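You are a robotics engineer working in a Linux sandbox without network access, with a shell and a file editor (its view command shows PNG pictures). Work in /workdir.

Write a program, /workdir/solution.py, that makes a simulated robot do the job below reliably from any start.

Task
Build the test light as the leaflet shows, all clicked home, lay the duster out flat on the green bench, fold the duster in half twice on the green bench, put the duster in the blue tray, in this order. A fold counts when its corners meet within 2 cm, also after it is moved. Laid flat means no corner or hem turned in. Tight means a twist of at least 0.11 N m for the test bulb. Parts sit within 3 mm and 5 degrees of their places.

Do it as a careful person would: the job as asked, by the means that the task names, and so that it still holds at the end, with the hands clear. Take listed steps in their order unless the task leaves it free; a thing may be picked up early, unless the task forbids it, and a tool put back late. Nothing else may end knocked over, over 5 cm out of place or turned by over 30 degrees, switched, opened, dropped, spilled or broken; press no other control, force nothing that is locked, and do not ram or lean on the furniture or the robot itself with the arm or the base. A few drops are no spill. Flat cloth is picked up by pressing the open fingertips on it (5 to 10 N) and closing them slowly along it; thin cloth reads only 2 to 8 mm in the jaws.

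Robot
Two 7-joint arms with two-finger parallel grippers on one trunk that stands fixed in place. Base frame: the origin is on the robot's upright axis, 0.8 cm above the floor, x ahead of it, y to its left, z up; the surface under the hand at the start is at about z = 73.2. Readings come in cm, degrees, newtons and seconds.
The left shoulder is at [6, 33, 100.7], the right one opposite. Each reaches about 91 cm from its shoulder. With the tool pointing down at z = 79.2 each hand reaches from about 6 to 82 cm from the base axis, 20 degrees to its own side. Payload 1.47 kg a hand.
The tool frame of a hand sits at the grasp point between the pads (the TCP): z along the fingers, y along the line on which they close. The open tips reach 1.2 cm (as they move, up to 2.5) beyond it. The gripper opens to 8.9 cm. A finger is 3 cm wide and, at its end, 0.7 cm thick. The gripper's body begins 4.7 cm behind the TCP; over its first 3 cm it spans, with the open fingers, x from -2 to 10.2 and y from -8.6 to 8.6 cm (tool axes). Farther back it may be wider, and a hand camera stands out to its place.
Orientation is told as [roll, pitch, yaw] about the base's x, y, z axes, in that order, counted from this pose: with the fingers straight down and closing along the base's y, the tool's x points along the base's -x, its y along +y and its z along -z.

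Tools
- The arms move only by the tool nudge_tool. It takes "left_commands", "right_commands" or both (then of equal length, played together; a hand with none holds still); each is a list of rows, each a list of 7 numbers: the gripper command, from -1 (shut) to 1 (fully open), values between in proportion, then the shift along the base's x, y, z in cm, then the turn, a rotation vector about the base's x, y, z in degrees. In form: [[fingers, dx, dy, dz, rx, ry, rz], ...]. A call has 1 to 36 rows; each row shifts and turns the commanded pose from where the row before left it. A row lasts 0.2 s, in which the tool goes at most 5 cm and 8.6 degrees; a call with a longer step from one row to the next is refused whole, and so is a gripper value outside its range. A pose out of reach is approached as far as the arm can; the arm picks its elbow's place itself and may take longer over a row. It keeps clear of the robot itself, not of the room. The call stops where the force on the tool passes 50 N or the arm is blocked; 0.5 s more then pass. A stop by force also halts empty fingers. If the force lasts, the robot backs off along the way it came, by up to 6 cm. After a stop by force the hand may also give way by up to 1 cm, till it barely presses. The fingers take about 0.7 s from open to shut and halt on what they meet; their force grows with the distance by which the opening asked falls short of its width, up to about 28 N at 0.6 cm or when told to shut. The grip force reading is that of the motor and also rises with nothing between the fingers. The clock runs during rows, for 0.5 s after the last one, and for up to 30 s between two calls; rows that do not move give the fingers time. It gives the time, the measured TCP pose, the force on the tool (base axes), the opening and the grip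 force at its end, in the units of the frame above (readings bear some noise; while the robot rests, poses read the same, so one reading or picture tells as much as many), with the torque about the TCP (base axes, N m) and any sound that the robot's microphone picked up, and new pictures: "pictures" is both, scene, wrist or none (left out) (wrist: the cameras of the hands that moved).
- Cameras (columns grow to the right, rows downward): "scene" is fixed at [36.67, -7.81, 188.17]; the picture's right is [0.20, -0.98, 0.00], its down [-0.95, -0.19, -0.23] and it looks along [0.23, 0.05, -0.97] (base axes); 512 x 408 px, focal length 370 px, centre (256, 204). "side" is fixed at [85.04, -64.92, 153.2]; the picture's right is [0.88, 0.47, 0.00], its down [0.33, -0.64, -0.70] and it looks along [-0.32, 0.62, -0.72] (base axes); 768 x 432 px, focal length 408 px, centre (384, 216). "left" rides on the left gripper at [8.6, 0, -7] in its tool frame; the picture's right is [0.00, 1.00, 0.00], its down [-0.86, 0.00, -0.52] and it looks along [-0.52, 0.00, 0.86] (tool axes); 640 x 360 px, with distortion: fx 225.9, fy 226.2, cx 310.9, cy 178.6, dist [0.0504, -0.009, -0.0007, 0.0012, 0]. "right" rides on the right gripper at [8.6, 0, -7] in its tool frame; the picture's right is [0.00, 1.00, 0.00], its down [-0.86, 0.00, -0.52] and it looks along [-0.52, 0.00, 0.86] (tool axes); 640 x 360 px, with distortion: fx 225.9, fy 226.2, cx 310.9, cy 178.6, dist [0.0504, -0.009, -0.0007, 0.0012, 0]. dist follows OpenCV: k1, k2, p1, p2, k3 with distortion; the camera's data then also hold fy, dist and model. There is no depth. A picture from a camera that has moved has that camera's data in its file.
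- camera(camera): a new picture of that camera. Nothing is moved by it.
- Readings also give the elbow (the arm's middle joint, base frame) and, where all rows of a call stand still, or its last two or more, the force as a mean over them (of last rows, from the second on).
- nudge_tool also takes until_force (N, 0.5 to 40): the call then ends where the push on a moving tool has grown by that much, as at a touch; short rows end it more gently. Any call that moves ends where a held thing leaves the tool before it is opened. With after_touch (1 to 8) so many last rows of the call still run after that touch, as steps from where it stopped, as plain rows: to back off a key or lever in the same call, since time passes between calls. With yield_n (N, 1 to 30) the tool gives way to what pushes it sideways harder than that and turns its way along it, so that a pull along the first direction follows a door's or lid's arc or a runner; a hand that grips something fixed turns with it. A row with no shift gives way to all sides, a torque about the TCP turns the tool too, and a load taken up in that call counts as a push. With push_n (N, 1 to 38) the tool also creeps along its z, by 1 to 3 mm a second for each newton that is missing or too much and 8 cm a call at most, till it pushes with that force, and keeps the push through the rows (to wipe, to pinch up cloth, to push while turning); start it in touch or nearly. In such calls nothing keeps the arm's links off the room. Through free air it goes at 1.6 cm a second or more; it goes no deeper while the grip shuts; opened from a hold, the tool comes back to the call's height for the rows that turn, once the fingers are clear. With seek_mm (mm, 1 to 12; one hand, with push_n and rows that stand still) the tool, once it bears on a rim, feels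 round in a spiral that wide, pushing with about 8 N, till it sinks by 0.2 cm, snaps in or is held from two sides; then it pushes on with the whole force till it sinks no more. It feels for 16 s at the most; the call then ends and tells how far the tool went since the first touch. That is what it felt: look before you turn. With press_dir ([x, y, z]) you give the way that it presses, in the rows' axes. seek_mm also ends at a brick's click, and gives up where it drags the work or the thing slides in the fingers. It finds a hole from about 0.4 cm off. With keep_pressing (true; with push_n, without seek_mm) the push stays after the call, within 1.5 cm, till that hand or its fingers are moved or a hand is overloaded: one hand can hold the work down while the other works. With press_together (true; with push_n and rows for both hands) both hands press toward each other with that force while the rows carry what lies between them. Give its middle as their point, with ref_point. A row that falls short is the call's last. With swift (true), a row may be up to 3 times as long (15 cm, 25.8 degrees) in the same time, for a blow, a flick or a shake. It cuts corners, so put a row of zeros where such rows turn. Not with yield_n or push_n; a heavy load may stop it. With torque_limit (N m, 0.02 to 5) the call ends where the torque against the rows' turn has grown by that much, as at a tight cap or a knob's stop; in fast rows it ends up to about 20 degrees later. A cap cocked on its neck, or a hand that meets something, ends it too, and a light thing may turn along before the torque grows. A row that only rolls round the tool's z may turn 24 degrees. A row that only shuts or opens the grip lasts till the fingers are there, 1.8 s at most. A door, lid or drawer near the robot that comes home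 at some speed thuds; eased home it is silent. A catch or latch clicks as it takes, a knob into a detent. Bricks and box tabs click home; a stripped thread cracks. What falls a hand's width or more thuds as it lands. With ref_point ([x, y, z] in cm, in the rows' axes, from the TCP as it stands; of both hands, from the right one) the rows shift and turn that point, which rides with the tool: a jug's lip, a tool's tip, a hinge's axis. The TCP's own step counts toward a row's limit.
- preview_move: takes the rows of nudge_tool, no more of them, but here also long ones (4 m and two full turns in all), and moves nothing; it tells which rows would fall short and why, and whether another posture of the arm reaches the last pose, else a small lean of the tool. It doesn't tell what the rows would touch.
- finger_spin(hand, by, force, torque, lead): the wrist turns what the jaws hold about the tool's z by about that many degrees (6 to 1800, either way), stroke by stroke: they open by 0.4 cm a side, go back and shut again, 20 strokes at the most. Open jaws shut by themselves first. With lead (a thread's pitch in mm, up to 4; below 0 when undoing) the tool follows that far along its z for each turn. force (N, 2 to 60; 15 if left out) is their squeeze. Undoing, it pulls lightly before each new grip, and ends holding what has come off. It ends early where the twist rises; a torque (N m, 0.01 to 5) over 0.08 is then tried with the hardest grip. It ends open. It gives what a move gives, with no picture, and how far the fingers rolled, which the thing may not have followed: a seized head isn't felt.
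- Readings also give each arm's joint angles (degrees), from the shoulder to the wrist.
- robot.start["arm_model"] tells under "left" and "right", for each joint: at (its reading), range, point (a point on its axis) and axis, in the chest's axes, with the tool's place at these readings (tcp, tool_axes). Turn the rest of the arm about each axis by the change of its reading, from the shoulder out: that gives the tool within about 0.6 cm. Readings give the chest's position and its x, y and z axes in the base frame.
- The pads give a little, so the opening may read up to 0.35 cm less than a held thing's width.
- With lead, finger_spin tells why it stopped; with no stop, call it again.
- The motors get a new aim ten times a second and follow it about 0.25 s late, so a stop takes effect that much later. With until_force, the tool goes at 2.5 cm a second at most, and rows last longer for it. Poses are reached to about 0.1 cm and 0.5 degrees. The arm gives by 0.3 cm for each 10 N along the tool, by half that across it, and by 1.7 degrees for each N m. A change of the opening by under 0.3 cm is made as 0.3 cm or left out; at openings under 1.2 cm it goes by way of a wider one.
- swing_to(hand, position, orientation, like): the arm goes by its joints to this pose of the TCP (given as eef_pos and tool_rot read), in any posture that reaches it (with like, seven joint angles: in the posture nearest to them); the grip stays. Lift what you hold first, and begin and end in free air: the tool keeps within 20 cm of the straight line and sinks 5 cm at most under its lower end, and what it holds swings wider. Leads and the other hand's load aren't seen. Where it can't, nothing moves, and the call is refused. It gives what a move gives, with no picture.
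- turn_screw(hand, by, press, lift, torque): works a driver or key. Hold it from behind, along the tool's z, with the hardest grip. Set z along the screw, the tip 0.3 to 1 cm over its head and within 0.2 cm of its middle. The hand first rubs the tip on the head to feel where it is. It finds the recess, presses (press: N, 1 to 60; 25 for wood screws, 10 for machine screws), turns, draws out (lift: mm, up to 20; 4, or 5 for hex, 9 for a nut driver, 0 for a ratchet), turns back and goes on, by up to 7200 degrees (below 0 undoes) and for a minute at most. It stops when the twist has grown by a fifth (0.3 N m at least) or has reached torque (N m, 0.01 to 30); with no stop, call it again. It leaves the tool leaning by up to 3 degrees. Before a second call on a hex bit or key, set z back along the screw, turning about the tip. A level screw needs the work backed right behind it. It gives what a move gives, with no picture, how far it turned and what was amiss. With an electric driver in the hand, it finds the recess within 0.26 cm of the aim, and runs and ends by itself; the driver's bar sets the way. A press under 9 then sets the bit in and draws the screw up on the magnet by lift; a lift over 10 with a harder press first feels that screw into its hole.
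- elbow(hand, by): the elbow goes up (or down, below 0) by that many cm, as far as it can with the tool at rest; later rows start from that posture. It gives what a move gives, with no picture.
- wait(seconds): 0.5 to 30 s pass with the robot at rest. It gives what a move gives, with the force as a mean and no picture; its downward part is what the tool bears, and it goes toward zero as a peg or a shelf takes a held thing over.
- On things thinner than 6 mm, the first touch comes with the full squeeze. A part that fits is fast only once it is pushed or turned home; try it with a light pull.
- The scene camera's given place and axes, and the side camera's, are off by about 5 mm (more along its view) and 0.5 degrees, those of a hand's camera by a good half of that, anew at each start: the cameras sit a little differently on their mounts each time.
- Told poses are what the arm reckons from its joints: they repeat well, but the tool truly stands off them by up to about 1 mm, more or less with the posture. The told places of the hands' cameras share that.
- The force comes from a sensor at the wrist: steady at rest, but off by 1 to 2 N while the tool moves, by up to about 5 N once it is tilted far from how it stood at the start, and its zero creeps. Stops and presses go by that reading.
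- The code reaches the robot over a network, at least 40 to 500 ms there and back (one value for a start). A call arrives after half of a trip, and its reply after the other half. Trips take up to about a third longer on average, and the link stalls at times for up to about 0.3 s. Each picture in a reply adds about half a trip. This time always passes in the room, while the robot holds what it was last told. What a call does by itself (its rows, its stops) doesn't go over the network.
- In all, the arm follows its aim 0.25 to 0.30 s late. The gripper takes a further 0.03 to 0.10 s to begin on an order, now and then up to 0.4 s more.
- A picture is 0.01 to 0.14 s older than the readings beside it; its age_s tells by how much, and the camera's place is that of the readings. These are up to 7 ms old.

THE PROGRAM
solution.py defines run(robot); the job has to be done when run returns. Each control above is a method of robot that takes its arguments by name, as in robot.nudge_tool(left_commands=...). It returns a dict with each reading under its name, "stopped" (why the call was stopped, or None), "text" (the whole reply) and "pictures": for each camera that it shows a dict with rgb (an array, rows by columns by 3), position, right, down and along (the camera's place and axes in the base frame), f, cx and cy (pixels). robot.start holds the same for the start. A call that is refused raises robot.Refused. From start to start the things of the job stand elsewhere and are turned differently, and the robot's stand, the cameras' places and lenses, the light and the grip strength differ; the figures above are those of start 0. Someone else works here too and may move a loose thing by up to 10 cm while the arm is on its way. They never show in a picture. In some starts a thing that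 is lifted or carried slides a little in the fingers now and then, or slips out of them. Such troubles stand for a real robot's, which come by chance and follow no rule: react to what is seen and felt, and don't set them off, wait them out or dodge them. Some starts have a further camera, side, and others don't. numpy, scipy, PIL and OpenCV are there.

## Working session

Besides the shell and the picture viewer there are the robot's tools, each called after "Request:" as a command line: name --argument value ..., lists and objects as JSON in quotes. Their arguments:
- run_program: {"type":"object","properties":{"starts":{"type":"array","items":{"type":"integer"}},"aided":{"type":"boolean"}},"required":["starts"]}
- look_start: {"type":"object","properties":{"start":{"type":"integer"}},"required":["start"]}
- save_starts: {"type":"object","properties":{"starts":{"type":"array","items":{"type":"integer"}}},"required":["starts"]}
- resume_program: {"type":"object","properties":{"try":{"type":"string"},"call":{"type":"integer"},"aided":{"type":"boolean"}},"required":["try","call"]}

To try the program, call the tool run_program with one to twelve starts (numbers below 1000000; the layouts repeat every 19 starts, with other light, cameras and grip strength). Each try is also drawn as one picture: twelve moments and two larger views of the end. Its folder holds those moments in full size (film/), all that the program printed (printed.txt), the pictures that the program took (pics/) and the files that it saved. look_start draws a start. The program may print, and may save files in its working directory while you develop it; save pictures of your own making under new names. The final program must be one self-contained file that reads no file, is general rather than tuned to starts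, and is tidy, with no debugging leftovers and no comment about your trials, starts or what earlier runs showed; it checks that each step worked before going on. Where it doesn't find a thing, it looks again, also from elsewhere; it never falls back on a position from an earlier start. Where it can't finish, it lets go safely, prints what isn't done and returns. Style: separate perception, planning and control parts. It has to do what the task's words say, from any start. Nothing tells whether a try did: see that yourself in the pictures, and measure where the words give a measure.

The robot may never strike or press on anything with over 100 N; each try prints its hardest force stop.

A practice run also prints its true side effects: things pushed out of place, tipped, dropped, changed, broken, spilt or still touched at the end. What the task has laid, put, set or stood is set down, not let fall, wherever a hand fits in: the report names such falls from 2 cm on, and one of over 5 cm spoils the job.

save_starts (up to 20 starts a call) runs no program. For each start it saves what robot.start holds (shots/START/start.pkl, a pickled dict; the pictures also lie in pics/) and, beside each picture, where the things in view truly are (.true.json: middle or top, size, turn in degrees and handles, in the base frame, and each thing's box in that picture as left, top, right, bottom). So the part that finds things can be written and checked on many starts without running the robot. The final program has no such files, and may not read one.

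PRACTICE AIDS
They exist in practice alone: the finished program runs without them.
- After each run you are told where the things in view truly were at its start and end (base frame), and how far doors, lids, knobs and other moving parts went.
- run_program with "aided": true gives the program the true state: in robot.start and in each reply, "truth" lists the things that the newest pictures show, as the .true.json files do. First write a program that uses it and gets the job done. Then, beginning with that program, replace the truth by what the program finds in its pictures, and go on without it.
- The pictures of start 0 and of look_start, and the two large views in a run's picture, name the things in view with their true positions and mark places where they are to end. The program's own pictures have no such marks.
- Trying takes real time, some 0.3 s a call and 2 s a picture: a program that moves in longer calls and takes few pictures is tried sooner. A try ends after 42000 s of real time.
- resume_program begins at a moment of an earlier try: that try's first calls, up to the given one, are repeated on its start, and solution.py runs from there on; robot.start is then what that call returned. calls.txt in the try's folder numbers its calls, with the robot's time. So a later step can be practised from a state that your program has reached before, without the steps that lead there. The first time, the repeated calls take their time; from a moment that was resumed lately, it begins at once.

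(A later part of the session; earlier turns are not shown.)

View /workdir/m.png

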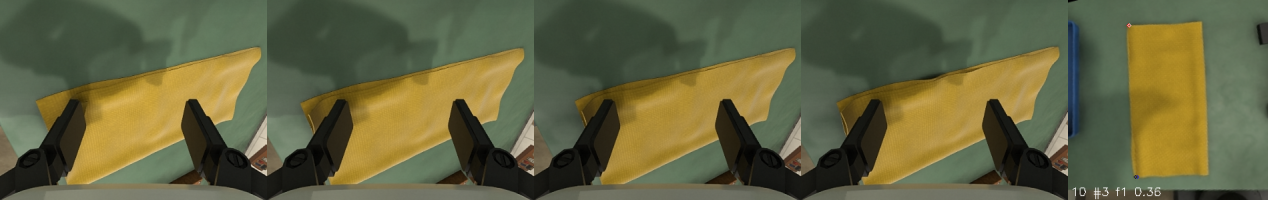

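```bash
cd /workdir && wc -l src/*.py && cat src/55_fold.py
```

```text
   112 src/00_head.py
   170 src/10_models.py
   118 src/20_view.py
    65 src/24_board.py
    90 src/26_parts.py
    87 src/28_bench.py
    77 src/30_cloth.py
    62 src/40_arm.py
   155 src/45_space.py
   219 src/50_grasp.py
   201 src/55_fold.py
   236 src/60_hand.py
    96 src/70_cell.py
   257 src/75_build.py
   178 src/80_duster.py
    25 src/90_run.py
  2148 total
def cloth_poses(space, hand, tips, attitudes, opening, leans=0.0, margin=0.5, ease=None):
    """The easiest poses that bring the fingertips' lowest edge through the points, or None, and their cost.

    `attitudes` offers an azimuth, a lean and a cost for the whole way; `leans` adds a lean for each point.
    Off the surface, the hand leans further where that eases its reach: along `ease`, or else along its arm.
    """
    best, lowest, easings = None, np.inf, np.array([0, 8, -8, 16, -16, 26, -26, 38, -38])
    ease = heading(hand.outward(tips)) if ease is None else ease
    leans = leans + easings[:, None, None] * ease * (tips[:, 2:] > 1)
    for azimuth, lean, cost in sorted(attitudes, key=lambda offer: offer[2]):
        if cost >= lowest:
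            break
        rotations = np.array([[attitude(azimuth, lean + more) for more in row] for row in leans])
        to_middle = UP * np.abs(rotations[..., 2, :1]) + at_height(lean / max(length(lean), 12), 0)
        poses, chosen = tips_at(tips + PAD_HALF_WIDTH * to_middle, rotations, opening), []
        costs = space.strain(hand, poses.reshape(-1, 4, 4)).reshape(poses.shape[:2]) / 2 + np.abs(easings)[:, None] / 24
        for station in range(len(tips)) if cost + costs.min(0).sum() < lowest else ():
            choice, effort = space.cheapest(poses[:, station, None], costs[:, station], opening, margin, 1.2, lowest - cost)
            if choice is None:
                break
            chosen, cost = chosen + [poses[choice, station]], cost + effort
        if len(chosen) == len(tips):
            best, lowest = np.array(chosen), cost
    return best, lowest


def pinch_attitudes(*sides):
    """Attitudes with the camera on one of these sides and both fingertips at the same height."""
    return [(bearing(side), side * lean, abs(lean) / 4) for side in sides for lean in (0, 7, -7, 14, -14, 21, -21, 28)]


def plan_tug(space, hand, duster, way, goal):
    """Poses that press on the duster's corner that points that way, and drag it to the goal or as near as is clear."""
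    liking = duster.points @ unit(way) + 10 * duster.sharpness
    for _ in range(6):
        index = np.argmax(liking)
        start = duster.points[index] + 1.4 * duster.inward[index]
        liking[length(duster.points - start) < 2.5] = -np.inf
        outward = heading(hand.outward(start))
        attitudes = [(bearing(goal - start) + flip + angle, outward * lean, abs(angle) / 30 + abs(lean) / 8)
                     for flip in (0, 180) for angle in (0, 30, -30, 60, -60, 90) for lean in (0, 12, -12, 24, -24, 36)]
        for share in (1, 0.9, 0.8, 0.6):
            way_along = np.linspace(start, start + share * (goal - start), 6)
            tips = at_height(way_along[[0, *range(6), -1]], [7] + [PRESS_HEIGHT] * 6 + [7])
            poses, _ = cloth_poses(space, hand, tips, attitudes, TUG_OPENING, margin=0.8)
            if poses is not None:
                return poses[[0, 1, -2, -1]]
    raise Mishap("there is no room to drag it")


@dataclass
class Lay:
    """How hands pinch up the duster and lay it down again. Each station has a pose for each hand."""

    hands: tuple
    stations: np.ndarray
    along: np.ndarray
    width: float
    cost: float
    hem: np.ndarray = None


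def easiest(lays):
    return min(filter(None, lays), key=lambda lay: lay.cost, default=None)


@dataclass
class Nip:
    """How the fingers pinch a hem: their opening, their distances from that hem and from the side, and their push."""

    width: float
    tail: float
    inset: float
    push: float
    top: float


NIPS = [Nip(3.2, -0.4, 1.6, 6, 0.3), Nip(4.4, -0.5, 1.4, 8, 0.6)]


def plan_lay(scene, space, hands, held, free, nip):
    """Both hands lift the duster by the `held` hem, lay its lower half down and bring that hem back over it. Or None."""
    along, left, reach = unit((free - held).sum(0)), unit(held[0] - held[1]), nip.tail + nip.width
    hang, land, best = DUSTER_SIDE - reach, HEM_RUN + reach - 0.1, None
    runs, heights = np.transpose([(0, hang + 2.8), (0, hang + 1.5), (4, hang - 0.8), (8, hang - 3.7), (15.5, hang - 12.5),
                                  (land, F1[0]), (land, nip.top + 0.2), (land + 4, 6)])
    for start in (2, -1, 5, -4, 8, 11):
        line = held + (nip.tail + nip.width / 2) * unit(free - held)
        swept = np.linspace(*line, 15)[:, None] + (start + np.arange(18)[:, None]) * along
        room = min(space.tree.query(at_height(swept, 0.5))[0].min(), swept[..., 0].min() - scene.low[0] - 1)
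        stations, cost = [], abs(start - 2) / 6 + max(2 - room, 0) if room > 0.3 else np.inf
        for hand, inward, end in zip(hands, (-left, left), line):
            if cost < (best.cost if best else np.inf):
                tips = end + (nip.inset - 0.7 * (hand.side == "right" and nip.top > 0.5)) * inward + np.outer([0, start / 3, *(start + runs)], along)
                apart = [(bearing(-inward), inward * lean, 0) for lean in ((0,) if hand.side == "left" else (19,))]
                attitudes = pinch_attitudes(left) if length(held[0] - held[1]) > 22 else apart
                poses, effort = cloth_poses(space, hand, at_height(tips, [PRESS_HEIGHT, 11, *heights]), attitudes, nip.width,
                                            np.outer([F1[2]] + [0] * 9, along))
                stations, cost = stations + [poses], cost + effort
        if cost < (best.cost if best else np.inf):
            best = Lay(hands, np.stack(stations, 1), along, nip.width, cost, line + (start + HEM_RUN) * along)
    return best


def plan_first_fold(scene, space, hands, corners):
    return easiest(plan_lay(scene, space, hands, *hems, NIPS[0]) for hems in (corners, corners[::-1]))


def folding_place(scene, hands):
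    """Where between the board and the tray the open duster is easiest to fold, even if it lies a little askew."""
    space = scene.space()
    roomiest = np.array([scene.low[0] + 21, (BOARD_SIZE[1] / 2 + scene.tray[1, 3] - TRAY_SIDE / 2) / 2])
    best, lowest = roomiest, np.inf
    for offset in (0, -2, 3, -4, 6):
        place = roomiest + (offset, 0)
        if abs(offset) < lowest:
            lays = [plan_first_fold(scene, space, hands, SQUARE @ turn(UP * yaw)[:2, :2] + place) for yaw in (-8, 8)]
            cost = abs(offset) + sum(lay.cost if lay else 30 for lay in lays)
            if cost < lowest:
                best, lowest = place, cost
    return best


def plan_carry(scene, hand, middle, pinch, along, way, yaws):
    """The easiest way to pinch up the duster and draw it over a wall of the tray, whose rim combs its hems back. Or None.

    The fingers close in the direction `along`, and the hand swivels that to one of the `yaws`.
    `way` lists a run from the tray's middle, a height and a backward lean for each station.
    """
    space, (runs, heights, leans), lays = scene.space(), np.transpose(way), []
    left = heading(bearing(along) + 90)
    for side in (left, -left):
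        tips = at_height([pinch, pinch], [PRESS_HEIGHT, heights[0]])
        lift, cost = cloth_poses(space, hand, tips, pinch_attitudes(side), PLEAT_WIDTH)
        for yaw in yaws if lift is not None else ():
            swivel = wrap(yaw - bearing(along))
            lane = scene.tray[:2, 3] + (pinch - middle) @ left * heading(yaw + 90)
            held = (*azimuth_and_lean(turn(UP * swivel) @ lift[0, :3, :3]), cost + abs(swivel) / 60)
            poses, total = cloth_poses(space, hand, at_height(lane + np.outer(runs, heading(yaw)), heights), [held],
                                       PLEAT_WIDTH, np.outer(leans, -heading(yaw)))
            if poses is not None:
                lays.append(Lay((hand,), np.concatenate([lift, poses])[:, None], heading(yaw), PLEAT_WIDTH, total))
    return easiest(lays)


def plan_second_fold(scene, space, hands, corners):
    """Both hands lift the strip by its middle, hang its halves over the bench's front edge and draw them back on. Or None."""
    along, left = unit((corners[1] - corners[0]).sum(0)), unit((corners[:, 0] - corners[:, 1]).sum(0))
    line, best = corners.mean(0) - F2[1] * along, None
    start = (line[:, 0].mean() - scene.front) / along[0]
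    runs, heights, backs = np.transpose([(start, PRESS_HEIGHT, 0), (start - 4, 14, 0), (2, 14, 0), (-3, 13, 0), (-3, 7, 10),
                                         (2, 4.5, 10), (11, 3, 15), (15.5, 1.2, 24), (19, 6, 12)])
    for leans in ((0, 19), (11, 13), (20, 2), (-6, 25)):
        stations, cost = [], abs(leans[0]) / 5
        for hand, inward, end, inset, lean in zip(hands, (-left, left), line, (F2[0], 1.6), leans):
            if cost < (best.cost if best else np.inf):
                tips = end + (inset - 0.9 * min(lean / 12, 1)) * inward + np.outer(runs - start, along)
                poses, effort = cloth_poses(space, hand, at_height(tips, heights), [(bearing(-inward), inward * lean, 0)],
                                            F2[3], np.outer(backs, -along), ease=along)
                stations, cost = stations + [poses], cost + effort
        if cost < (best.cost if best else np.inf):
            best = Lay(hands, np.stack(stations, 1), along, F2[3], cost)
    return best


def strip_place(scene, hands):
    """Where, square to the front edge, the strip is easiest to fold, even if it lies a little to one side."""
    space, ys = scene.space(), np.arange(17, scene.tray[1, 3] - TRAY_SIDE / 2 - 9, 1.5)
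    places = np.stack([np.full_like(ys, scene.front + DUSTER_SIDE / 2 + 1.2), ys], 1)
    lays = [plan_second_fold(scene, space, hands, SQUARE * (1, 0.5) + place) for place in places]
    costs = np.convolve([lay.cost if lay else 40 for lay in lays], (1, 2, 1), "valid")
    return places[1 + np.argmin(costs)]


def plan_turn(space, hand, middle, lengthwise, way, angle):
    """Poses that press on the strip's middle, and slide it along the way while they turn it by the angle on its first leg."""
    tips = at_height([middle, middle, *way, way[-1]], [7] + [PRESS_HEIGHT] * (len(way) + 1) + [7])
    turns = np.clip(np.arange(len(tips)) - 1, 0, 1) * angle
    options, costs = [], []
    for azimuth in bearing(lengthwise) + np.arange(0, 360, 30):
        rolls = wrap(azimuth + turns - hand.outward(tips))
        if np.abs(np.diff(rolls)).max() < abs(angle) + 45:
            options.append(tips_at(tips, np.array([attitude(azimuth + more) for more in turns]), TURN_OPENING))
            costs.append(abs(heading(azimuth) @ lengthwise))
    choice, _ = space.best(hand, options, costs, TURN_OPENING, 0.5)
    if choice is None:
        raise Mishap("there is no room to turn it")
    return options[choice]


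def plan_stow(scene, hand, duster, folds):
    """One hand lifts the folded duster beside its first crease, and lays it in the tray with its hems trailing."""
    along, to_crease = (duster.axes(fold)[0] for fold in folds)
    way = [(-13.5, 11.5, 0), (-13.5, 8, 0), (-10, 7.2, 0), (-7, 5.8, 0), (-4, 4.2, 0), (-1, 2.6, 0), (3, 1, 0)]
    return plan_carry(scene, hand, duster.middle, duster.middle + ST[0] * along - ST[1] * to_crease, along, way,
                      bearing(scene.tray[:3, 0]) + np.arange(0, 360, 90))


F1, F2, ST = [2.3, 3, 0], [2.0, 0.55, 8, 6.6], [2.2, 1.5, 12]
```

```bash
cd /workdir && cat src/80_duster.py
```

```text
class Folder:
    """Lays the duster out flat, folds it twice and puts it in the tray. It looks at the duster before each step."""

    TUGS = np.array([(1, 1), (-1, -1), (1, -1), (-1, 1)])

    def __init__(self, cell):
        self.cell, self.scene, self.hand = cell, cell.scene, cell.use(cell.left)
        self.folds, self.tugs = [], 0
        self.survey()
        self.place = self.last_seen = folding_place(self.scene, cell.hands)

    def survey(self):
        """Looks over the bench between the board and the wall."""
        views, wall = [], self.scene.high[1]
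        for x, y in ((0, 8), (14, 27), (-10, 30), (-3, wall - 15), (8, wall - 20), (-12, wall - 20)):
            try:
                views.append(self.cell.look(self.hand, slab(24, 24, 0, 1) + (x, y, 0), 34))
                if len(views) > 3:
                    return self.scene.update_tray(views)
            except Mishap as mishap:
                print(f"Looking for the tray: {mishap}.")
        raise Failure("the blue tray is nowhere to be seen")

    def finish(self):
        for _ in self.cell.rounds(45):
            try:
                duster = self.look()
                if not is_folded(duster, self.folds):
                    self.folds = []
                    self.spread(duster)
                elif not self.folds:
                    self.fold_first(duster)
                elif len(self.folds) == 1:
                    self.fold_second(duster)
                elif not self.is_in_tray(duster.points):
                    self.stow(duster)
                else:
                    return
            except Mishap as mishap:
                print(f"The duster: {mishap}; looking again.")
                for hand in self.cell.hands:
                    hand.let_go()
        raise Failure("the duster won't take its shape")

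    def is_in_tray(self, places):
        return np.abs(apply(inverse(self.scene.tray), at_height(places, 0))).max() < TRAY_SIDE / 2

    def level(self):
        """The height of the duster's outline."""
        return 0.15 + 0.2 * len(self.folds) + TRAY_FLOOR * self.is_in_tray(self.last_seen)

    def look(self):
        """The duster's whole outline, from above the place where it should be or else from wherever it is found."""
        hand, side = self.cell.use(self.hand), (34, 30, 19)[len(self.folds)]
        elsewhere = iter([self.place, self.scene.tray[:2, 3], (10, 10), (-10, 10), (15, 40)])
        area, views = slab(side, side, 0, 0) + at_height(self.last_seen, 0), []
        for _ in range(9):
            views.append(self.cell.look(hand, area, 5 + side))
            duster = Outline.find(views, "yellow", self.level(), (self.scene.low[0] - 4, -10), (30, self.scene.high[1]))
            if not duster:
                area = slab(side, side, 0, 0) + at_height(next(elsewhere, self.place), 0)
            elif len(duster.hidden):
                area = at_height(duster.hidden[::8, None] + 2 * self.TUGS, 0).reshape(-1, 3)
            else:
                self.last_seen = duster.middle
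                return duster
        raise Failure("the duster is nowhere to be seen")

    def check_unmoved(self, hand, duster):
        hand.rest()
        if not duster.is_seen_in(hand.view(), "yellow", self.level()):
            raise Mishap("it has moved")

    def spread(self, duster):
        """Drags the next corner out; what trails behind it is drawn flat."""
        way = self.TUGS[self.tugs % 4]
        self.tugs += 1
        self.tug(duster, way, self.place + way * (16.5, 13.5))

    def tug(self, duster, way, goal):
        space = self.scene.space()
        self.drag(space, plan_tug(space, self.hand, duster, way, np.maximum(goal, self.scene.low + 1.7)), TUG_OPENING)
        self.last_seen = self.place

    def drag(self, space, poses, opening):
        """Comes down from the first pose, slides through the next ones under a light push, and goes up to the last."""
        hand, (above, *way, clear) = self.hand, poses
        hand.travel(space, above, opening)
        hand.move(way[0], step=2.5)
        path = [way[0]] * 4 + [pose for start, end in zip(way, way[1:]) for pose in hand.way(start, end, 2)]
        Team(hand).play([[hand.row(start, end)] for start, end in zip(path, path[1:])], push=4)
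        hand.move(raised(hand.pose, 2), clear, step=3)

    def fold_first(self, duster):
        """Folds the flat duster with both hands, or drags it toward its place if they can't do that where it is."""
        lay = plan_first_fold(self.scene, self.scene.space(), self.cell.hands, duster.corners())
        if not lay:
            goals = self.place + self.TUGS * DUSTER_SIDE / 2
            lags = [goal @ way - (duster.points @ way).max() for goal, way in zip(goals, self.TUGS)]
            return self.tug(duster, self.TUGS[np.argmax(lags)], goals[np.argmax(lags)])
        self.fold(duster, lay, NIPS[0])

    def fold(self, duster, lay, nip):
        """The duster is swung along briskly as it lands, so that its lower end trails. The fingers spread their pleats."""
        team = self.pinch(duster, lay, nip.push, (0.1, 1.3))
        team.move(*lay.stations[1:4], step=2.5)
        team.move(*lay.stations[4:6], step=4.99)
        team.move(lay.stations[6], step=1.8)
        over, down, clear = pose_of(at_height(self.find_hem(team, lay, nip), 0)) @ lay.stations[7:]
        team.move(over, down, step=1.5)
        self.folds.append(lay.along)
        self.last_seen = lay.hem.mean(0) + lay.along * DUSTER_SIDE / 4
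        team.fingers(1.3, 2.5, 4, 5.5, lay.width * 1.8)
        team.move(raised(down, 3), step=1.5)
        pats = [shifted(down, at_height(run * lay.along, rise)) for run in (3, 1.5, 0) for rise in (2, 0.3, -0.25, -0.26, 2)]
        team.move(*pats, clear, opening=1.3, step=1.5)

    def find_hem(self, team, lay, nip):
        """How far off the plan the hem that is on the bench lies, for each hand."""
        self.hand.rest()
        outline = Outline.find([hand.view() for hand in team.hands], "yellow", 0.15, lay.hem.min(0) - 12, lay.hem.max(0) + 12)
        corners = [outline and outline.corner_near(place, unit(place - lay.hem.mean(0)) - lay.along) for place in lay.hem]
        if any(corner is None for corner in corners):
            raise Mishap("it doesn't lie as it should")
        offsets = corners - lay.hem
        share = 1 - 2 * nip.inset / length(lay.hem[0] - lay.hem[1])
        return offsets.mean(0) + np.outer((offsets - offsets.mean(0)) @ lay.along, lay.along) * share

    def fold_second(self, duster):
        """Folds the strip, once it lies at its place with its open side to the left."""
        space, (to_crease, lengthwise) = self.scene.space(), duster.axes(self.folds[0])
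        place, angle = strip_place(self.scene, self.cell.hands), wrap(-90 - bearing(to_crease))
        lay = abs(angle) < 6 and length(duster.middle - place) < 2.5 and plan_second_fold(self.scene, space, self.cell.hands, duster.corners())
        if not lay:
            way = [(place[0], self.place[1]), place][int(abs(angle) < 10):]
            self.drag(space, plan_turn(space, self.hand, duster.middle, lengthwise, way, angle), TURN_OPENING)
            self.folds, self.last_seen = [heading(-90)], place
            return
        team = self.pinch(duster, lay, F2[2], (0.1, 0.66))
        team.move(lay.stations[1], step=2.2)
        team.move(*lay.stations[2:-1], step=2.2)
        self.folds.append(lay.along)
        self.last_seen = lay.stations[-2, :, :2, 3].mean(0) - 5 * lay.along
        team.fingers(1.3, 1.7, 2.1, 2.5, 3, slide=at_height(0.6 * lay.along, 0.35))
        team.move(lay.stations[-1], opening=3)

    def stow(self, duster):
        lay = plan_stow(self.scene, self.hand, duster, self.folds)
        if not lay:
            raise Failure("the tray is out of reach")
        team = self.pinch(duster, lay, ST[2], (0.4, 0.8))
        team.move(*lay.stations[1:], step=2.2)
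        self.last_seen = self.scene.tray[:2, 3]
        team.fingers(0, 0, *np.linspace(1.3, lay.width, 6), push=6)
        team.move([raised(self.hand.pose, 6)], opening=lay.width, step=2)

    def pinch(self, duster, lay, push, thickness):
        """Pinches up a pleat with each hand. Its thickness tells whether all layers are cleanly in the fingers."""
        space = self.scene.space()
        for hand, pose in zip(lay.hands, lay.stations[0]):
            self.cell.parked = [other for other in self.cell.parked if other is not hand]
            hand.travel(space, raised(pose, 5), lay.width)
        self.check_unmoved(self.hand, duster)
        team = Team(*lay.hands)
        for offset in (0, 0.3, -0.3, 0.55, -0.55):
            team.move([shifted(pose, offset * lay.stations[0, 0, :3, 1]) for pose in lay.stations[0]], step=2.5)
            team.fingers(lay.width, lay.width, *np.linspace(lay.width, 1.3, 7), 0, 0, push=push)
            if all(thickness[0] < hand.opening < thickness[1] for hand in lay.hands):
                return team
            if lay.hem is not None:
                team.fingers(1.3, 2.5, 4, 4)
                team.move([raised(hand.pose, 4) for hand in lay.hands], step=2)
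                break
            team.fingers(*np.linspace(1.3, lay.width, 6), push=push)
            team.move(raised(lay.stations[0], 2.5), opening=lay.width)
        raise Mishap("it can't be pinched")
```

```bash
cd /workdir && cat src/60_hand.py src/45_space.py src/30_cloth.py
```

```text
# ======================================================================================
# Control
# ======================================================================================


class Link:
    """The connection to the robot; it keeps the newest readings and the sounds of catches."""

    def __init__(self, robot):
        self.robot, self.reading, self.sounds = robot, robot.start, []

    def call(self, name, **arguments):
        try:
            reply = getattr(self.robot, name)(**arguments)
        except self.robot.Refused as refusal:
            raise Refusal(f"{name} was refused: {refusal}") from None
        if "left_eef_pos" in reply:
            self.reading = reply
        heard = " ".join(line for line in reply["text"].splitlines() if line.startswith("heard"))
        self.sounds += re.findall("snap|pop", heard.replace("click", "snap"))
        return reply


class Team:
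    """One hand, or both in step. Stations and rows are lists with an entry for each hand."""

    def __init__(self, *hands):
        self.hands, self.link = hands, hands[0].link

    def play(self, rows, push=0, **options):
        """Plays the rows, pressing down with that push, and tells why they were stopped, if they were."""
        if push:
            options.update(push_n=push, press_dir=[0, 0, -1])
        for first in range(0, len(rows), 36):
            commands = {f"{hand.side}_commands": list(own) for hand, own in zip(self.hands, zip(*rows[first:first + 36]))}
            stop = self.link.call("nudge_tool", **commands, **options)["stopped"]
            for hand in self.hands if stop or push else ():
                hand.commanded = None
            if stop:
                return stop
        return ""

    def move(self, *stations, opening=None, step=4.5, **options):
        """Sets the opening, then moves straight through the stations. An unasked stop is a mishap.

        The move goes on if a held thing seems to be lost, since that is also felt when the fingertips leave a surface.
        """
        for _ in range(4):
            path = [[hand.aim for hand in self.hands]] * (1 + any(opening not in (None, hand.asked) for hand in self.hands))
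            for station in stations:
                legs = list(zip(self.hands, path[-1], station))
                count = max(len(hand.way(start, end, step)) for hand, start, end in legs)
                path += zip(*(hand.way(start, end, step, count) for hand, start, end in legs))
            for hand, end in zip(self.hands, path[-1]):
                hand.commanded = hand.frame @ end
            stop = self.play([[hand.row(start, end, opening) for hand, start, end in zip(self.hands, *pair)]
                              for pair in zip(path, path[1:])], **options)
            if "left the tool" not in stop:
                break
            misses = length(np.array(path)[..., :3, 3] - [hand.pose[:3, 3] for hand in self.hands]).sum(1)
            stations = path[np.argmin(misses[:-1]) + 1:]
        if stop and not ("until_force" in options and "asked" in stop):
            raise Mishap(stop)
        return stop

    def fingers(self, *openings, slide=(0, 0, 0), **options):
        """Drives the fingers through the openings, a row each. The hands slide by so much for each cm that they open."""
        for hand in self.hands if any(slide) else ():
            hand.commanded = None
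        shifts = np.outer(np.diff([self.hands[0].asked, *openings]), slide)
        return self.play([[hand.row(np.eye(4), pose_of(shift), opening) for hand in self.hands]
                          for opening, shift in zip(openings, shifts)], **options)


class Hand:
    """Moves one hand and takes pictures with its camera, all in the work frame."""

    def __init__(self, link, side):
        self.link, self.side = link, side
        self.arm = Arm(link.robot.start, side)
        self.frame = np.eye(4)
        self.asked = FULL_OPENING
        self.told_mount = inverse(self.pose) @ View.told_pose(link.robot.start["pictures"][side])
        self.mount = self.told_mount
        self.commanded, self.is_calibrated = None, False
        self.force_zero = self.torque_zero = np.zeros(3)

    def read(self, name):
        return np.array(self.link.reading[f"{self.side}_{name}"])

    @property
    def pose(self):
        rotation = Rotation.from_euler("xyz", self.read("tool_rot"), degrees=True).as_matrix() @ TOOL_DOWN
        return inverse(self.frame) @ pose_of(self.read("eef_pos"), rotation)

    @property
    def aim(self):
        """The pose that the next row starts from."""
        if self.commanded is not None and length(self.commanded[:3, 3] - self.read("eef_pos")) < 0.25:
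            return inverse(self.frame) @ self.commanded
        return self.pose

    @property
    def opening(self):
        return float(self.read("gripper_width"))

    @property
    def shoulder(self):
        return apply(inverse(self.frame), self.arm.shoulder)

    def outward(self, point):
        return bearing(np.asarray(point)[..., :2] - self.shoulder[:2])

    def way(self, start, end, step, least=1):
        """Poses from start to end, turning the wrist the way round that keeps it off its stops."""
        ends = []
        for pose in (start, end):
            (azimuth, lean), middle = azimuth_and_lean(pose), self.outward(pose[:3, 3])
            ends.append(np.r_[pose[:3, 3], middle + wrap(azimuth - middle), lean])
        change = ends[1] - ends[0]
        count = int(np.ceil(max(least, length(change[:3]) / step, (abs(change[3]) + length(change[4:])) / 8.4)))
        return [pose_of(s[:3], attitude(s[3], s[4:])) for s in np.linspace(*ends, count + 1)[1:]]

    def row(self, start, end, opening=None):
        """One row of a move, in the robot's axes."""
        if opening is not None:
            self.asked = opening
        shift = self.frame[:3, :3] @ (end[:3, 3] - start[:3, 3])
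        twist = self.frame[:3, :3] @ turn_vector(end[:3, :3] @ start[:3, :3].T)
        return [float(v) for v in (np.clip(2 * self.asked / FULL_OPENING - 1, -1, 1), *shift, *twist)]

    def move(self, *stations, **options):
        return Team(self).move(*([station] for station in stations), **options)

    def fingers(self, *openings, **options):
        return Team(self).fingers(*openings, **options)

    def nudge(self, shift=(0, 0, 0), twist=(0, 0, 0), count=1, **options):
        """Shifts and turns the commanded pose by so much in all, in `count` rows."""
        step = pose_of(np.divide(shift, count), turn(np.divide(twist, count)))
        if self.commanded is not None:
            before = inverse(self.frame) @ self.commanded
            self.commanded = self.frame @ pose_of(before[:3, 3] + shift, turn(twist) @ before[:3, :3])
        return Team(self).play([[self.row(np.eye(4), step)]] * count, **options)

    def swing(self, pose, posture):
        """Goes to the pose by the joints."""
        target, self.commanded = self.frame @ pose, None
        angles = Rotation.from_matrix(target[:3, :3] @ TOOL_DOWN).as_euler("xyz", degrees=True)
        reply = self.link.call("swing_to", hand=self.side, position=target[:3, 3].tolist(),
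                               orientation=angles.tolist(), like=posture.tolist())
        if reply["stopped"]:
            raise Mishap(reply["stopped"])
        self.commanded = target

    def travel(self, space, goal, opening=None, load=None):
        """Goes to the goal by a way that is clear of the obstacles, and arrives with that opening."""
        try:
            self.follow(space, space.route(self, goal, opening or self.opening, load, direct=True), load)
        except Refusal:
            self.follow(space, space.route(self, goal, opening or self.opening, load, direct=False), load)
        if not np.allclose(self.aim, goal) or opening not in (None, self.asked):
            self.move(goal, opening=opening, step=2.5)

    def follow(self, space, stops, load):
        """Goes up to the first stop and swings on to the others, or goes there straight if the swing is refused."""
        if not np.allclose(stops[0][0], self.aim):
            self.move(stops[0][0], step=3)
        for pose, posture in stops[1:]:
            try:
                self.swing(pose, posture)
            except Refusal:
                straight = self.arm.follow(self.read("joint angles"), self.frame @ np.array(self.way(self.aim, pose, 2)))
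                if not space.passable(self, straight, self.opening, 1.2, load):
                    raise
                self.move(pose)
                if length((self.pose - pose)[:3, 3]) > 1:
                    raise

    def rest(self):
        """Lets the arm settle in free air, and takes the force felt there as zero."""
        self.link.call("wait", seconds=0.5)
        self.force_zero, self.torque_zero = self.read("wrist_force"), self.read("ft_torque")

    @property
    def force(self):
        return (self.read("wrist_force") - self.force_zero) @ self.frame[:3, :3]

    @property
    def twist(self):
        """The torque that resists a clockwise turn."""
        return (self.read("ft_torque") - self.torque_zero)[2]

    def touch(self, pose, beyond, doubt=np.inf, force=3.0, step=0.2):
        """Goes down slowly to the pose and a little beyond, and tells how far above the pose something was touched.

        The force reading wavers in motion, so a touch more than `doubt` above the pose counts only if it repeats.
        """
        before = np.inf
        while True:
            self.move(raised(pose, -beyond), step=step, until_force=force)
            height = self.pose[2, 3] - pose[2, 3]
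            if height < doubt or height > before - 0.1:
                return height
            before = height

    def bear(self, force, until=lambda: False):
        """Pushes straight down with that force, in steps that allow for the arm's give."""
        for _ in range(12):
            felt = self.force
            if until() or abs(force - felt[2]) < 2 and length(felt[:2]) < 2.5:
                return
            arm = self.pose[:3, 3] - self.shoulder
            give = (length(arm[:2]) * UP - arm[2] * unit(arm * [1, 1, 0])) * length(arm[:2]) / ARM_STIFFNESS
            change = np.clip(force - felt[2], -18, 9 if felt[2] < 16 else 4)
            self.nudge(at_height(felt / 30, 0) - give * change, count=3)

    def let_go(self):
        """Sets down whatever the hand may hold, opens it a little and lifts it clear."""
        if self.asked == 0 and self.opening > 0.12:
            self.rest()
            self.touch(raised(self.pose, -self.pose[2, 3]), 0, doubt=0, step=0.5)
            self.fingers(*[self.opening + 1.3] * 2)
        if self.pose[2, 3] < 13:
            self.move(raised(self.pose, 3), step=1)

    def camera_model(self):
        """The hand's camera in the tool frame, with the fingers open."""
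        return View(self.link.robot.start["pictures"][self.side], self.mount, np.eye(4), FULL_OPENING)

    def view(self):
        picture = self.link.call("camera", camera=self.side)["pictures"][self.side]
        tool = inverse(self.frame) @ View.told_pose(picture) @ inverse(self.told_mount)
        return View(picture, tool @ self.mount, tool, self.opening)


class Space:
    """The obstacles on the bench and the wall beside it, and ways for a hand among them."""

    def __init__(self, points, wall):
        self.points, self.wall = points.astype(np.float32), wall
        self.tree = cKDTree(points)

    def clearance(self, poses, opening, load=None):
        """Distance of the gripper and its load (points in the tool frame) from the obstacles, up to 3 cm."""
        boxes = gripper_boxes(opening).astype(np.float32)
        middles, halves = boxes.mean(1)[:, None], np.diff(boxes, axis=1) / 2
        bulk = np.concatenate([box(*corners) * [1, side, 1] for corners in boxes[2:] for side in (1, -1)])
        gaps = []
        for pose in poses:
            outline = apply(pose, bulk)
            gap = min(3.0, 3 * outline[:, 2].min(), self.wall - 1 - outline[:, 1].max())
            local = (self.points - pose[:3, 3].astype(np.float32)) @ pose[:3, :3].astype(np.float32)
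            local[:, 1] = np.abs(local[:, 1])
            local = local[(local[:, 2] < 5.5) & (local[:, 1] < 11.5) & (np.abs(local[:, 0] - 3) < 12)]
            beyond = np.abs(local - middles) - halves
            gap = (length(np.maximum(beyond, 0)) + np.minimum(beyond.max(-1), 0)).min(initial=gap)
            if load is not None:
                carried = apply(pose, load)
                gap = min(gap, carried[:, 2].min(), self.tree.query(carried, distance_upper_bound=3)[0].min())
            gaps.append(gap)
        return np.array(gaps)

    def elbow_room(self, hand, joints):
        """How far the arm's middle joints keep from the wall."""
        return self.wall - apply(inverse(hand.frame), hand.arm.chain(joints)[1][:, 2:6])[..., 1].max(1)

    def strain(self, hand, poses):
        """A cost for holding each pose: it grows near the arm's limits and is infinite beyond them."""
        joints, reached = hand.arm.solve(hand.frame @ np.asarray(poses))
        spare = np.minimum(joints - hand.arm.low, hand.arm.high - joints)
        spare[:, 3] = np.minimum(joints[:, 3] - 33, 172 - joints[:, 3])
        cost = np.sum(np.maximum(30 - spare, 0) ** 2, 1) / 300
        return np.where(reached & (spare[:, 3] > 6) & (self.elbow_room(hand, joints) > 12.5), cost, np.inf)

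    def cheapest(self, options, costs, opening, margin, roomy, lowest):
        """Index and cost of the cheapest option (a list of poses) that is clear of everything; a narrow gap costs more."""
        choice = None
        for index in np.argsort(costs):
            if costs[index] < lowest:
                gap = self.clearance(options[index], opening).min()
                cost = costs[index] + 3 * max(roomy - gap, 0)
                if gap >= margin and cost < lowest:
                    choice, lowest = index, cost
        return choice, lowest

    def best(self, hand, options, costs, opening, margin, roomy=1.0, lowest=np.inf):
        """Index and cost of the cheapest option that the hand reaches clear of everything."""
        options, costs = np.asarray(options), np.asarray(costs, float)
        order, choice = np.argsort(costs), None
        for first in range(0, len(order), 40):
            batch = order[first:first + 40]
            batch = batch[costs[batch] < lowest]
            if not len(batch):
                break
            strains = self.strain(hand, options[batch].reshape(-1, 4, 4)).reshape(len(batch), -1).max(1)
            index, lowest = self.cheapest(options[batch], costs[batch] + strains, opening, margin, roomy, lowest)
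            choice = choice if index is None else batch[index]
        return choice, lowest

    def passable(self, hand, postures, opening, margin, load=None):
        """Whether the hand keeps clear of the obstacles, and the elbow of the wall, in all the postures."""
        if postures is None:
            return False
        room, poses = self.elbow_room(hand, postures), inverse(hand.frame) @ hand.arm.chain(postures)[0]
        return room.min() > min(12, room[0] - 0.3) and self.clearance(poses, opening, load).min() >= margin

    def ways_up(self, hand, pose, joints, opening, load):
        """Poses in free air that the hand gets to from `pose` in a straight line, each with its usual posture."""
        margin = min(1.0, self.clearance([pose], opening, load)[0] - 0.25)
        inward, ways = at_height(-heading(hand.outward(pose[:3, 3])), 0), []
        for rise in [0] + [level - pose[2, 3] for level in (9, 12, 15, 19, 23, 28) if level > pose[2, 3] + 1]:
            for slant in (0, 0.3, -0.3, 0.8):
                top = shifted(pose, rise * (UP + slant * inward))
                postures = hand.arm.follow(joints, hand.frame @ np.array(hand.way(pose, top, 1.5)))
                if self.passable(hand, postures, opening, margin, load):
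                    ways.append((top, postures[-1]))
                    break
        return [way for way in ways if self.clearance(way[:1], opening, load)[0] > 2]

    def can_swing(self, hand, start, end, load):
        """Whether the way by the joints is clear between two stops, each a pose with its posture."""
        count = int(np.abs(start[1] - end[1]).max() / 7 + length((start[0] - end[0])[:3, 3]) / 3) + 2
        return self.passable(hand, np.linspace(start[1], end[1], count), hand.opening, 2, load)

    def detours(self, hand, goal):
        """Stops in the free air nearer to the shoulder, halfway round to the goal."""
        outwards = np.array([hand.outward(pose[:3, 3]) for pose in (hand.aim, goal)])
        roll = wrap([azimuth_and_lean(pose)[0] for pose in (hand.aim, goal)] - outwards).mean()
        poses = np.array([pose_of(at_height(hand.shoulder[:2] + heading(outward) * reach, 22), attitude(outward + roll))
                          for reach in (48, 40) for outward in (outwards.mean(), *outwards)])
        return [(pose, posture) for pose, posture, reached in zip(poses, *hand.arm.solve(hand.frame @ poses)) if reached]

    def route(self, hand, goal, opening, load, direct):
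        """The stops of the lowest clear way to the goal: straight up to the first, swings to the others, and down."""
        usual, final = hand.arm.solve(hand.frame @ np.array([hand.aim, goal]))[0]
        ups = (self.ways_up(hand, hand.aim, hand.read("joint angles"), hand.opening, load)
               or self.ways_up(hand, hand.aim, usual, hand.opening, load))
        downs = self.ways_up(hand, goal, final, opening, load)
        for stops in sorted(itertools.product(ups, downs), key=lambda stops: sum(pose[2, 3] for pose, _ in stops)):
            if direct and self.can_swing(hand, *stops, load):
                return stops
        for detour in self.detours(hand, goal):
            up, down = (next((end for end in ends if self.can_swing(hand, end, detour, load)), None) for ends in (ups, downs))
            if up and down:
                return up, detour, down
        raise Mishap("there is no clear way for the hand")

    def parking(self, hand):
        """A pose in which the hand is out of the other one's way."""
        poses = np.array([pose_of(at_height(hand.shoulder[:2] + heading(angle) * reach, 25), attitude(angle))
                          for angle in range(-45, 46, 5) for reach in (38, 45)])
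        costs = np.abs(poses[:, 1, 3] - (50 if hand.side == "left" else -42)) / 5 + np.maximum(poses[:, 0, 3] + 12, 0) / 8
        choice, _ = self.best(hand, poses[:, None], costs, FULL_OPENING, 2.5)
        if choice is None:
            raise Mishap("there is no room to park the hand")
        return poses[choice]

    def hides(self, eyes, target):
        """Whether an obstacle stands between each eye and the target."""
        lines = target + unit(eyes - target)[:, None] * np.arange(1.5, 14, 0.5)[:, None]
        return self.tree.query(lines, distance_upper_bound=1)[0].min(1) < 0.9

    def viewpoint(self, hand, points, distance, direction=UP, roll=None):
        """A tool pose from which the camera sees the points, from about that distance and direction."""
        target = np.mean(points, 0)
        outward, camera = hand.outward(target), hand.camera_model()
        unhidden = cv2.erode(camera.unhidden, np.ones((15, 15), np.uint8))
        sights = unit([(x, y, 1) for x in (0, -0.4, 0.4) for y in (-0.2, -0.42, 0.03)]) @ hand.mount[:3, :3].T
        present = wrap(azimuth_and_lean(hand.aim)[0] - outward)
        poses, costs = [], []
        for azimuth in range(-140, 141, 20):
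            side, away = heading(outward + azimuth), heading(outward)
            turning = abs(azimuth - present) / 150 if roll is None else abs(azimuth - roll) / 25
            for lean, sight, far in itertools.product((0 * side, 18 * side, 35 * side, -15 * side, 20 * away, 38 * away),
                                                      sights, (1, 1.25)):
                rotation = attitude(outward + azimuth, lean)
                ray = rotation @ sight
                poses.append(pose_of(target - ray * distance * far - rotation @ hand.mount[:3, 3], rotation))
                costs.append(turning + length(lean) / 70 + 12 * length(ray + unit(direction)) ** 2 + 5 * (far - 1)
                             + abs(sight[1]))
        poses, costs = np.array(poses), np.array(costs)
        seen = camera.sample(unhidden, (np.asarray(points) - poses[:, None, :3, 3]) @ poses[:, :3, :3]).mean(1)
        costs += 3 * self.hides((poses @ hand.mount)[:, :3, 3], target) + 40 * (1 - seen)
        costs[poses[:, 2, 3] < 6] = np.inf
        choice, _ = self.best(hand, poses[:, None], costs, FULL_OPENING, 1.5)
        if choice is None:
            raise Mishap("the hand's camera can't be brought there")
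        return poses[choice]


class Outline:
    """The outline of the duster or the tray, seen from above."""

    CELL = 0.125

    def __init__(self, places, patch, seen):
        contour = max(cv2.findContours(patch.astype(np.uint8), cv2.RETR_EXTERNAL, cv2.CHAIN_APPROX_NONE)[0], key=len)[:, 0]
        disc = (length(grid((-2.5, -2.5), (2.5, 2.5), self.CELL)) <= 2.5).astype(np.float32)
        edge = contour[:, 1], contour[:, 0]
        self.points, self.middle, self.area = places[edge], places[patch].mean(0), patch.sum() * self.CELL ** 2
        self.hidden = self.points[~ndimage.binary_erosion(seen, iterations=4, border_value=1)[edge]]
        sums = cv2.filter2D(at_height(places, 1) * patch[..., None], -1, disc / disc.sum())[edge]
        self.sharpness = 1 - 2 * sums[:, 2]
        self.inward = unit(sums[:, :2] / sums[:, 2:] - self.points)
        self.yaw = cv2.minAreaRect(self.points.astype(np.float32))[2]

    @classmethod
    def find(cls, views, colour, height, low, high):
        """The largest patch of that colour within the rectangle, or None."""
        places = grid(low, high, cls.CELL)
        points = at_height(places, height)
        own = sum(view.sample(view.colours[colour], points) for view in views)
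        seen = sum(view.sample(view.unhidden, points) for view in views)
        patches, count = ndimage.label(ndimage.binary_opening(own > 0.5 * seen))
        sizes = np.bincount(patches.ravel())[1:] * cls.CELL ** 2
        if not count or sizes.max() < 40:
            return None
        return cls(places, ndimage.binary_fill_holes(patches == np.argmax(sizes) + 1), seen > 0.5)

    def axes(self, direction=(1, 0)):
        """The direction of the sides that is nearest to the given one, and the one to the left of it."""
        yaw = self.yaw + 90 * np.round((bearing(direction) - self.yaw) / 90)
        return heading(np.array([yaw, yaw + 90]))

    def corners(self, direction=(1, 0)):
        """The corners as seen along that direction, indexed [behind or ahead, left or right]."""
        diagonals = np.array([[(-1, 1), (-1, -1)], [(1, 1), (1, -1)]]) @ self.axes(direction)
        return self.points[np.argmax(diagonals @ self.points.T, -1)]

    def corner_near(self, place, direction):
        """The corner within 9 cm of the place that points in that direction, or None."""
        near = self.points[length(self.points - place) < 9]
        return near[np.argmax(near @ direction)] if len(near) else None

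    def spans(self, direction=(1, 0)):
        """Where the outline begins and ends along that direction, from its middle, in six lanes from left to right."""
        along, across = self.axes(direction) @ (self.points - self.middle).T
        lanes = np.linspace(across.max() - 2.2, across.min() + 2.2, 6)
        return np.array([np.percentile(along[np.abs(across - lane) < 0.5], (25, 75)) for lane in lanes])

    def is_seen_in(self, view, colour, height):
        """Whether the view shows the outline where it was."""
        inside, outside = (at_height(self.points + self.inward * depth, height) for depth in (0.7, -0.9))
        wrong = view.sample(view.colours["green"], inside) + view.sample(view.colours[colour], outside)
        return wrong.sum() < 0.25 * view.sample(view.unhidden, inside).sum() + 1


def is_flat(duster):
    """Whether the duster has its full size everywhere and four sharp corners."""
    if duster.area < 0.945 * DUSTER_SIDE ** 2:
        return False
    widths = np.diff([duster.spans(axis) for axis in duster.axes()])
    sharpness = [duster.sharpness[length(duster.points - corner) < 0.6].max() for corner in duster.corners().reshape(4, 2)]
    return widths.min() > 0.955 * DUSTER_SIDE and min(sharpness) > 0.33


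def is_folded(duster, folds):
    """Whether the duster has the shape that the folds give it; each is the direction in which its crease lies."""
    if not folds:
        return is_flat(duster)
    sizes = np.array([DUSTER_SIDE / 2, DUSTER_SIDE / len(folds)])
    if abs(duster.area / sizes.prod() - 1) > 0.2:
        return False
    excess = np.diff([duster.spans(axis) for axis in duster.axes(folds[0])])[..., 0] - sizes[:, None]
    return excess.min() > -2 and excess.max() < 2
```

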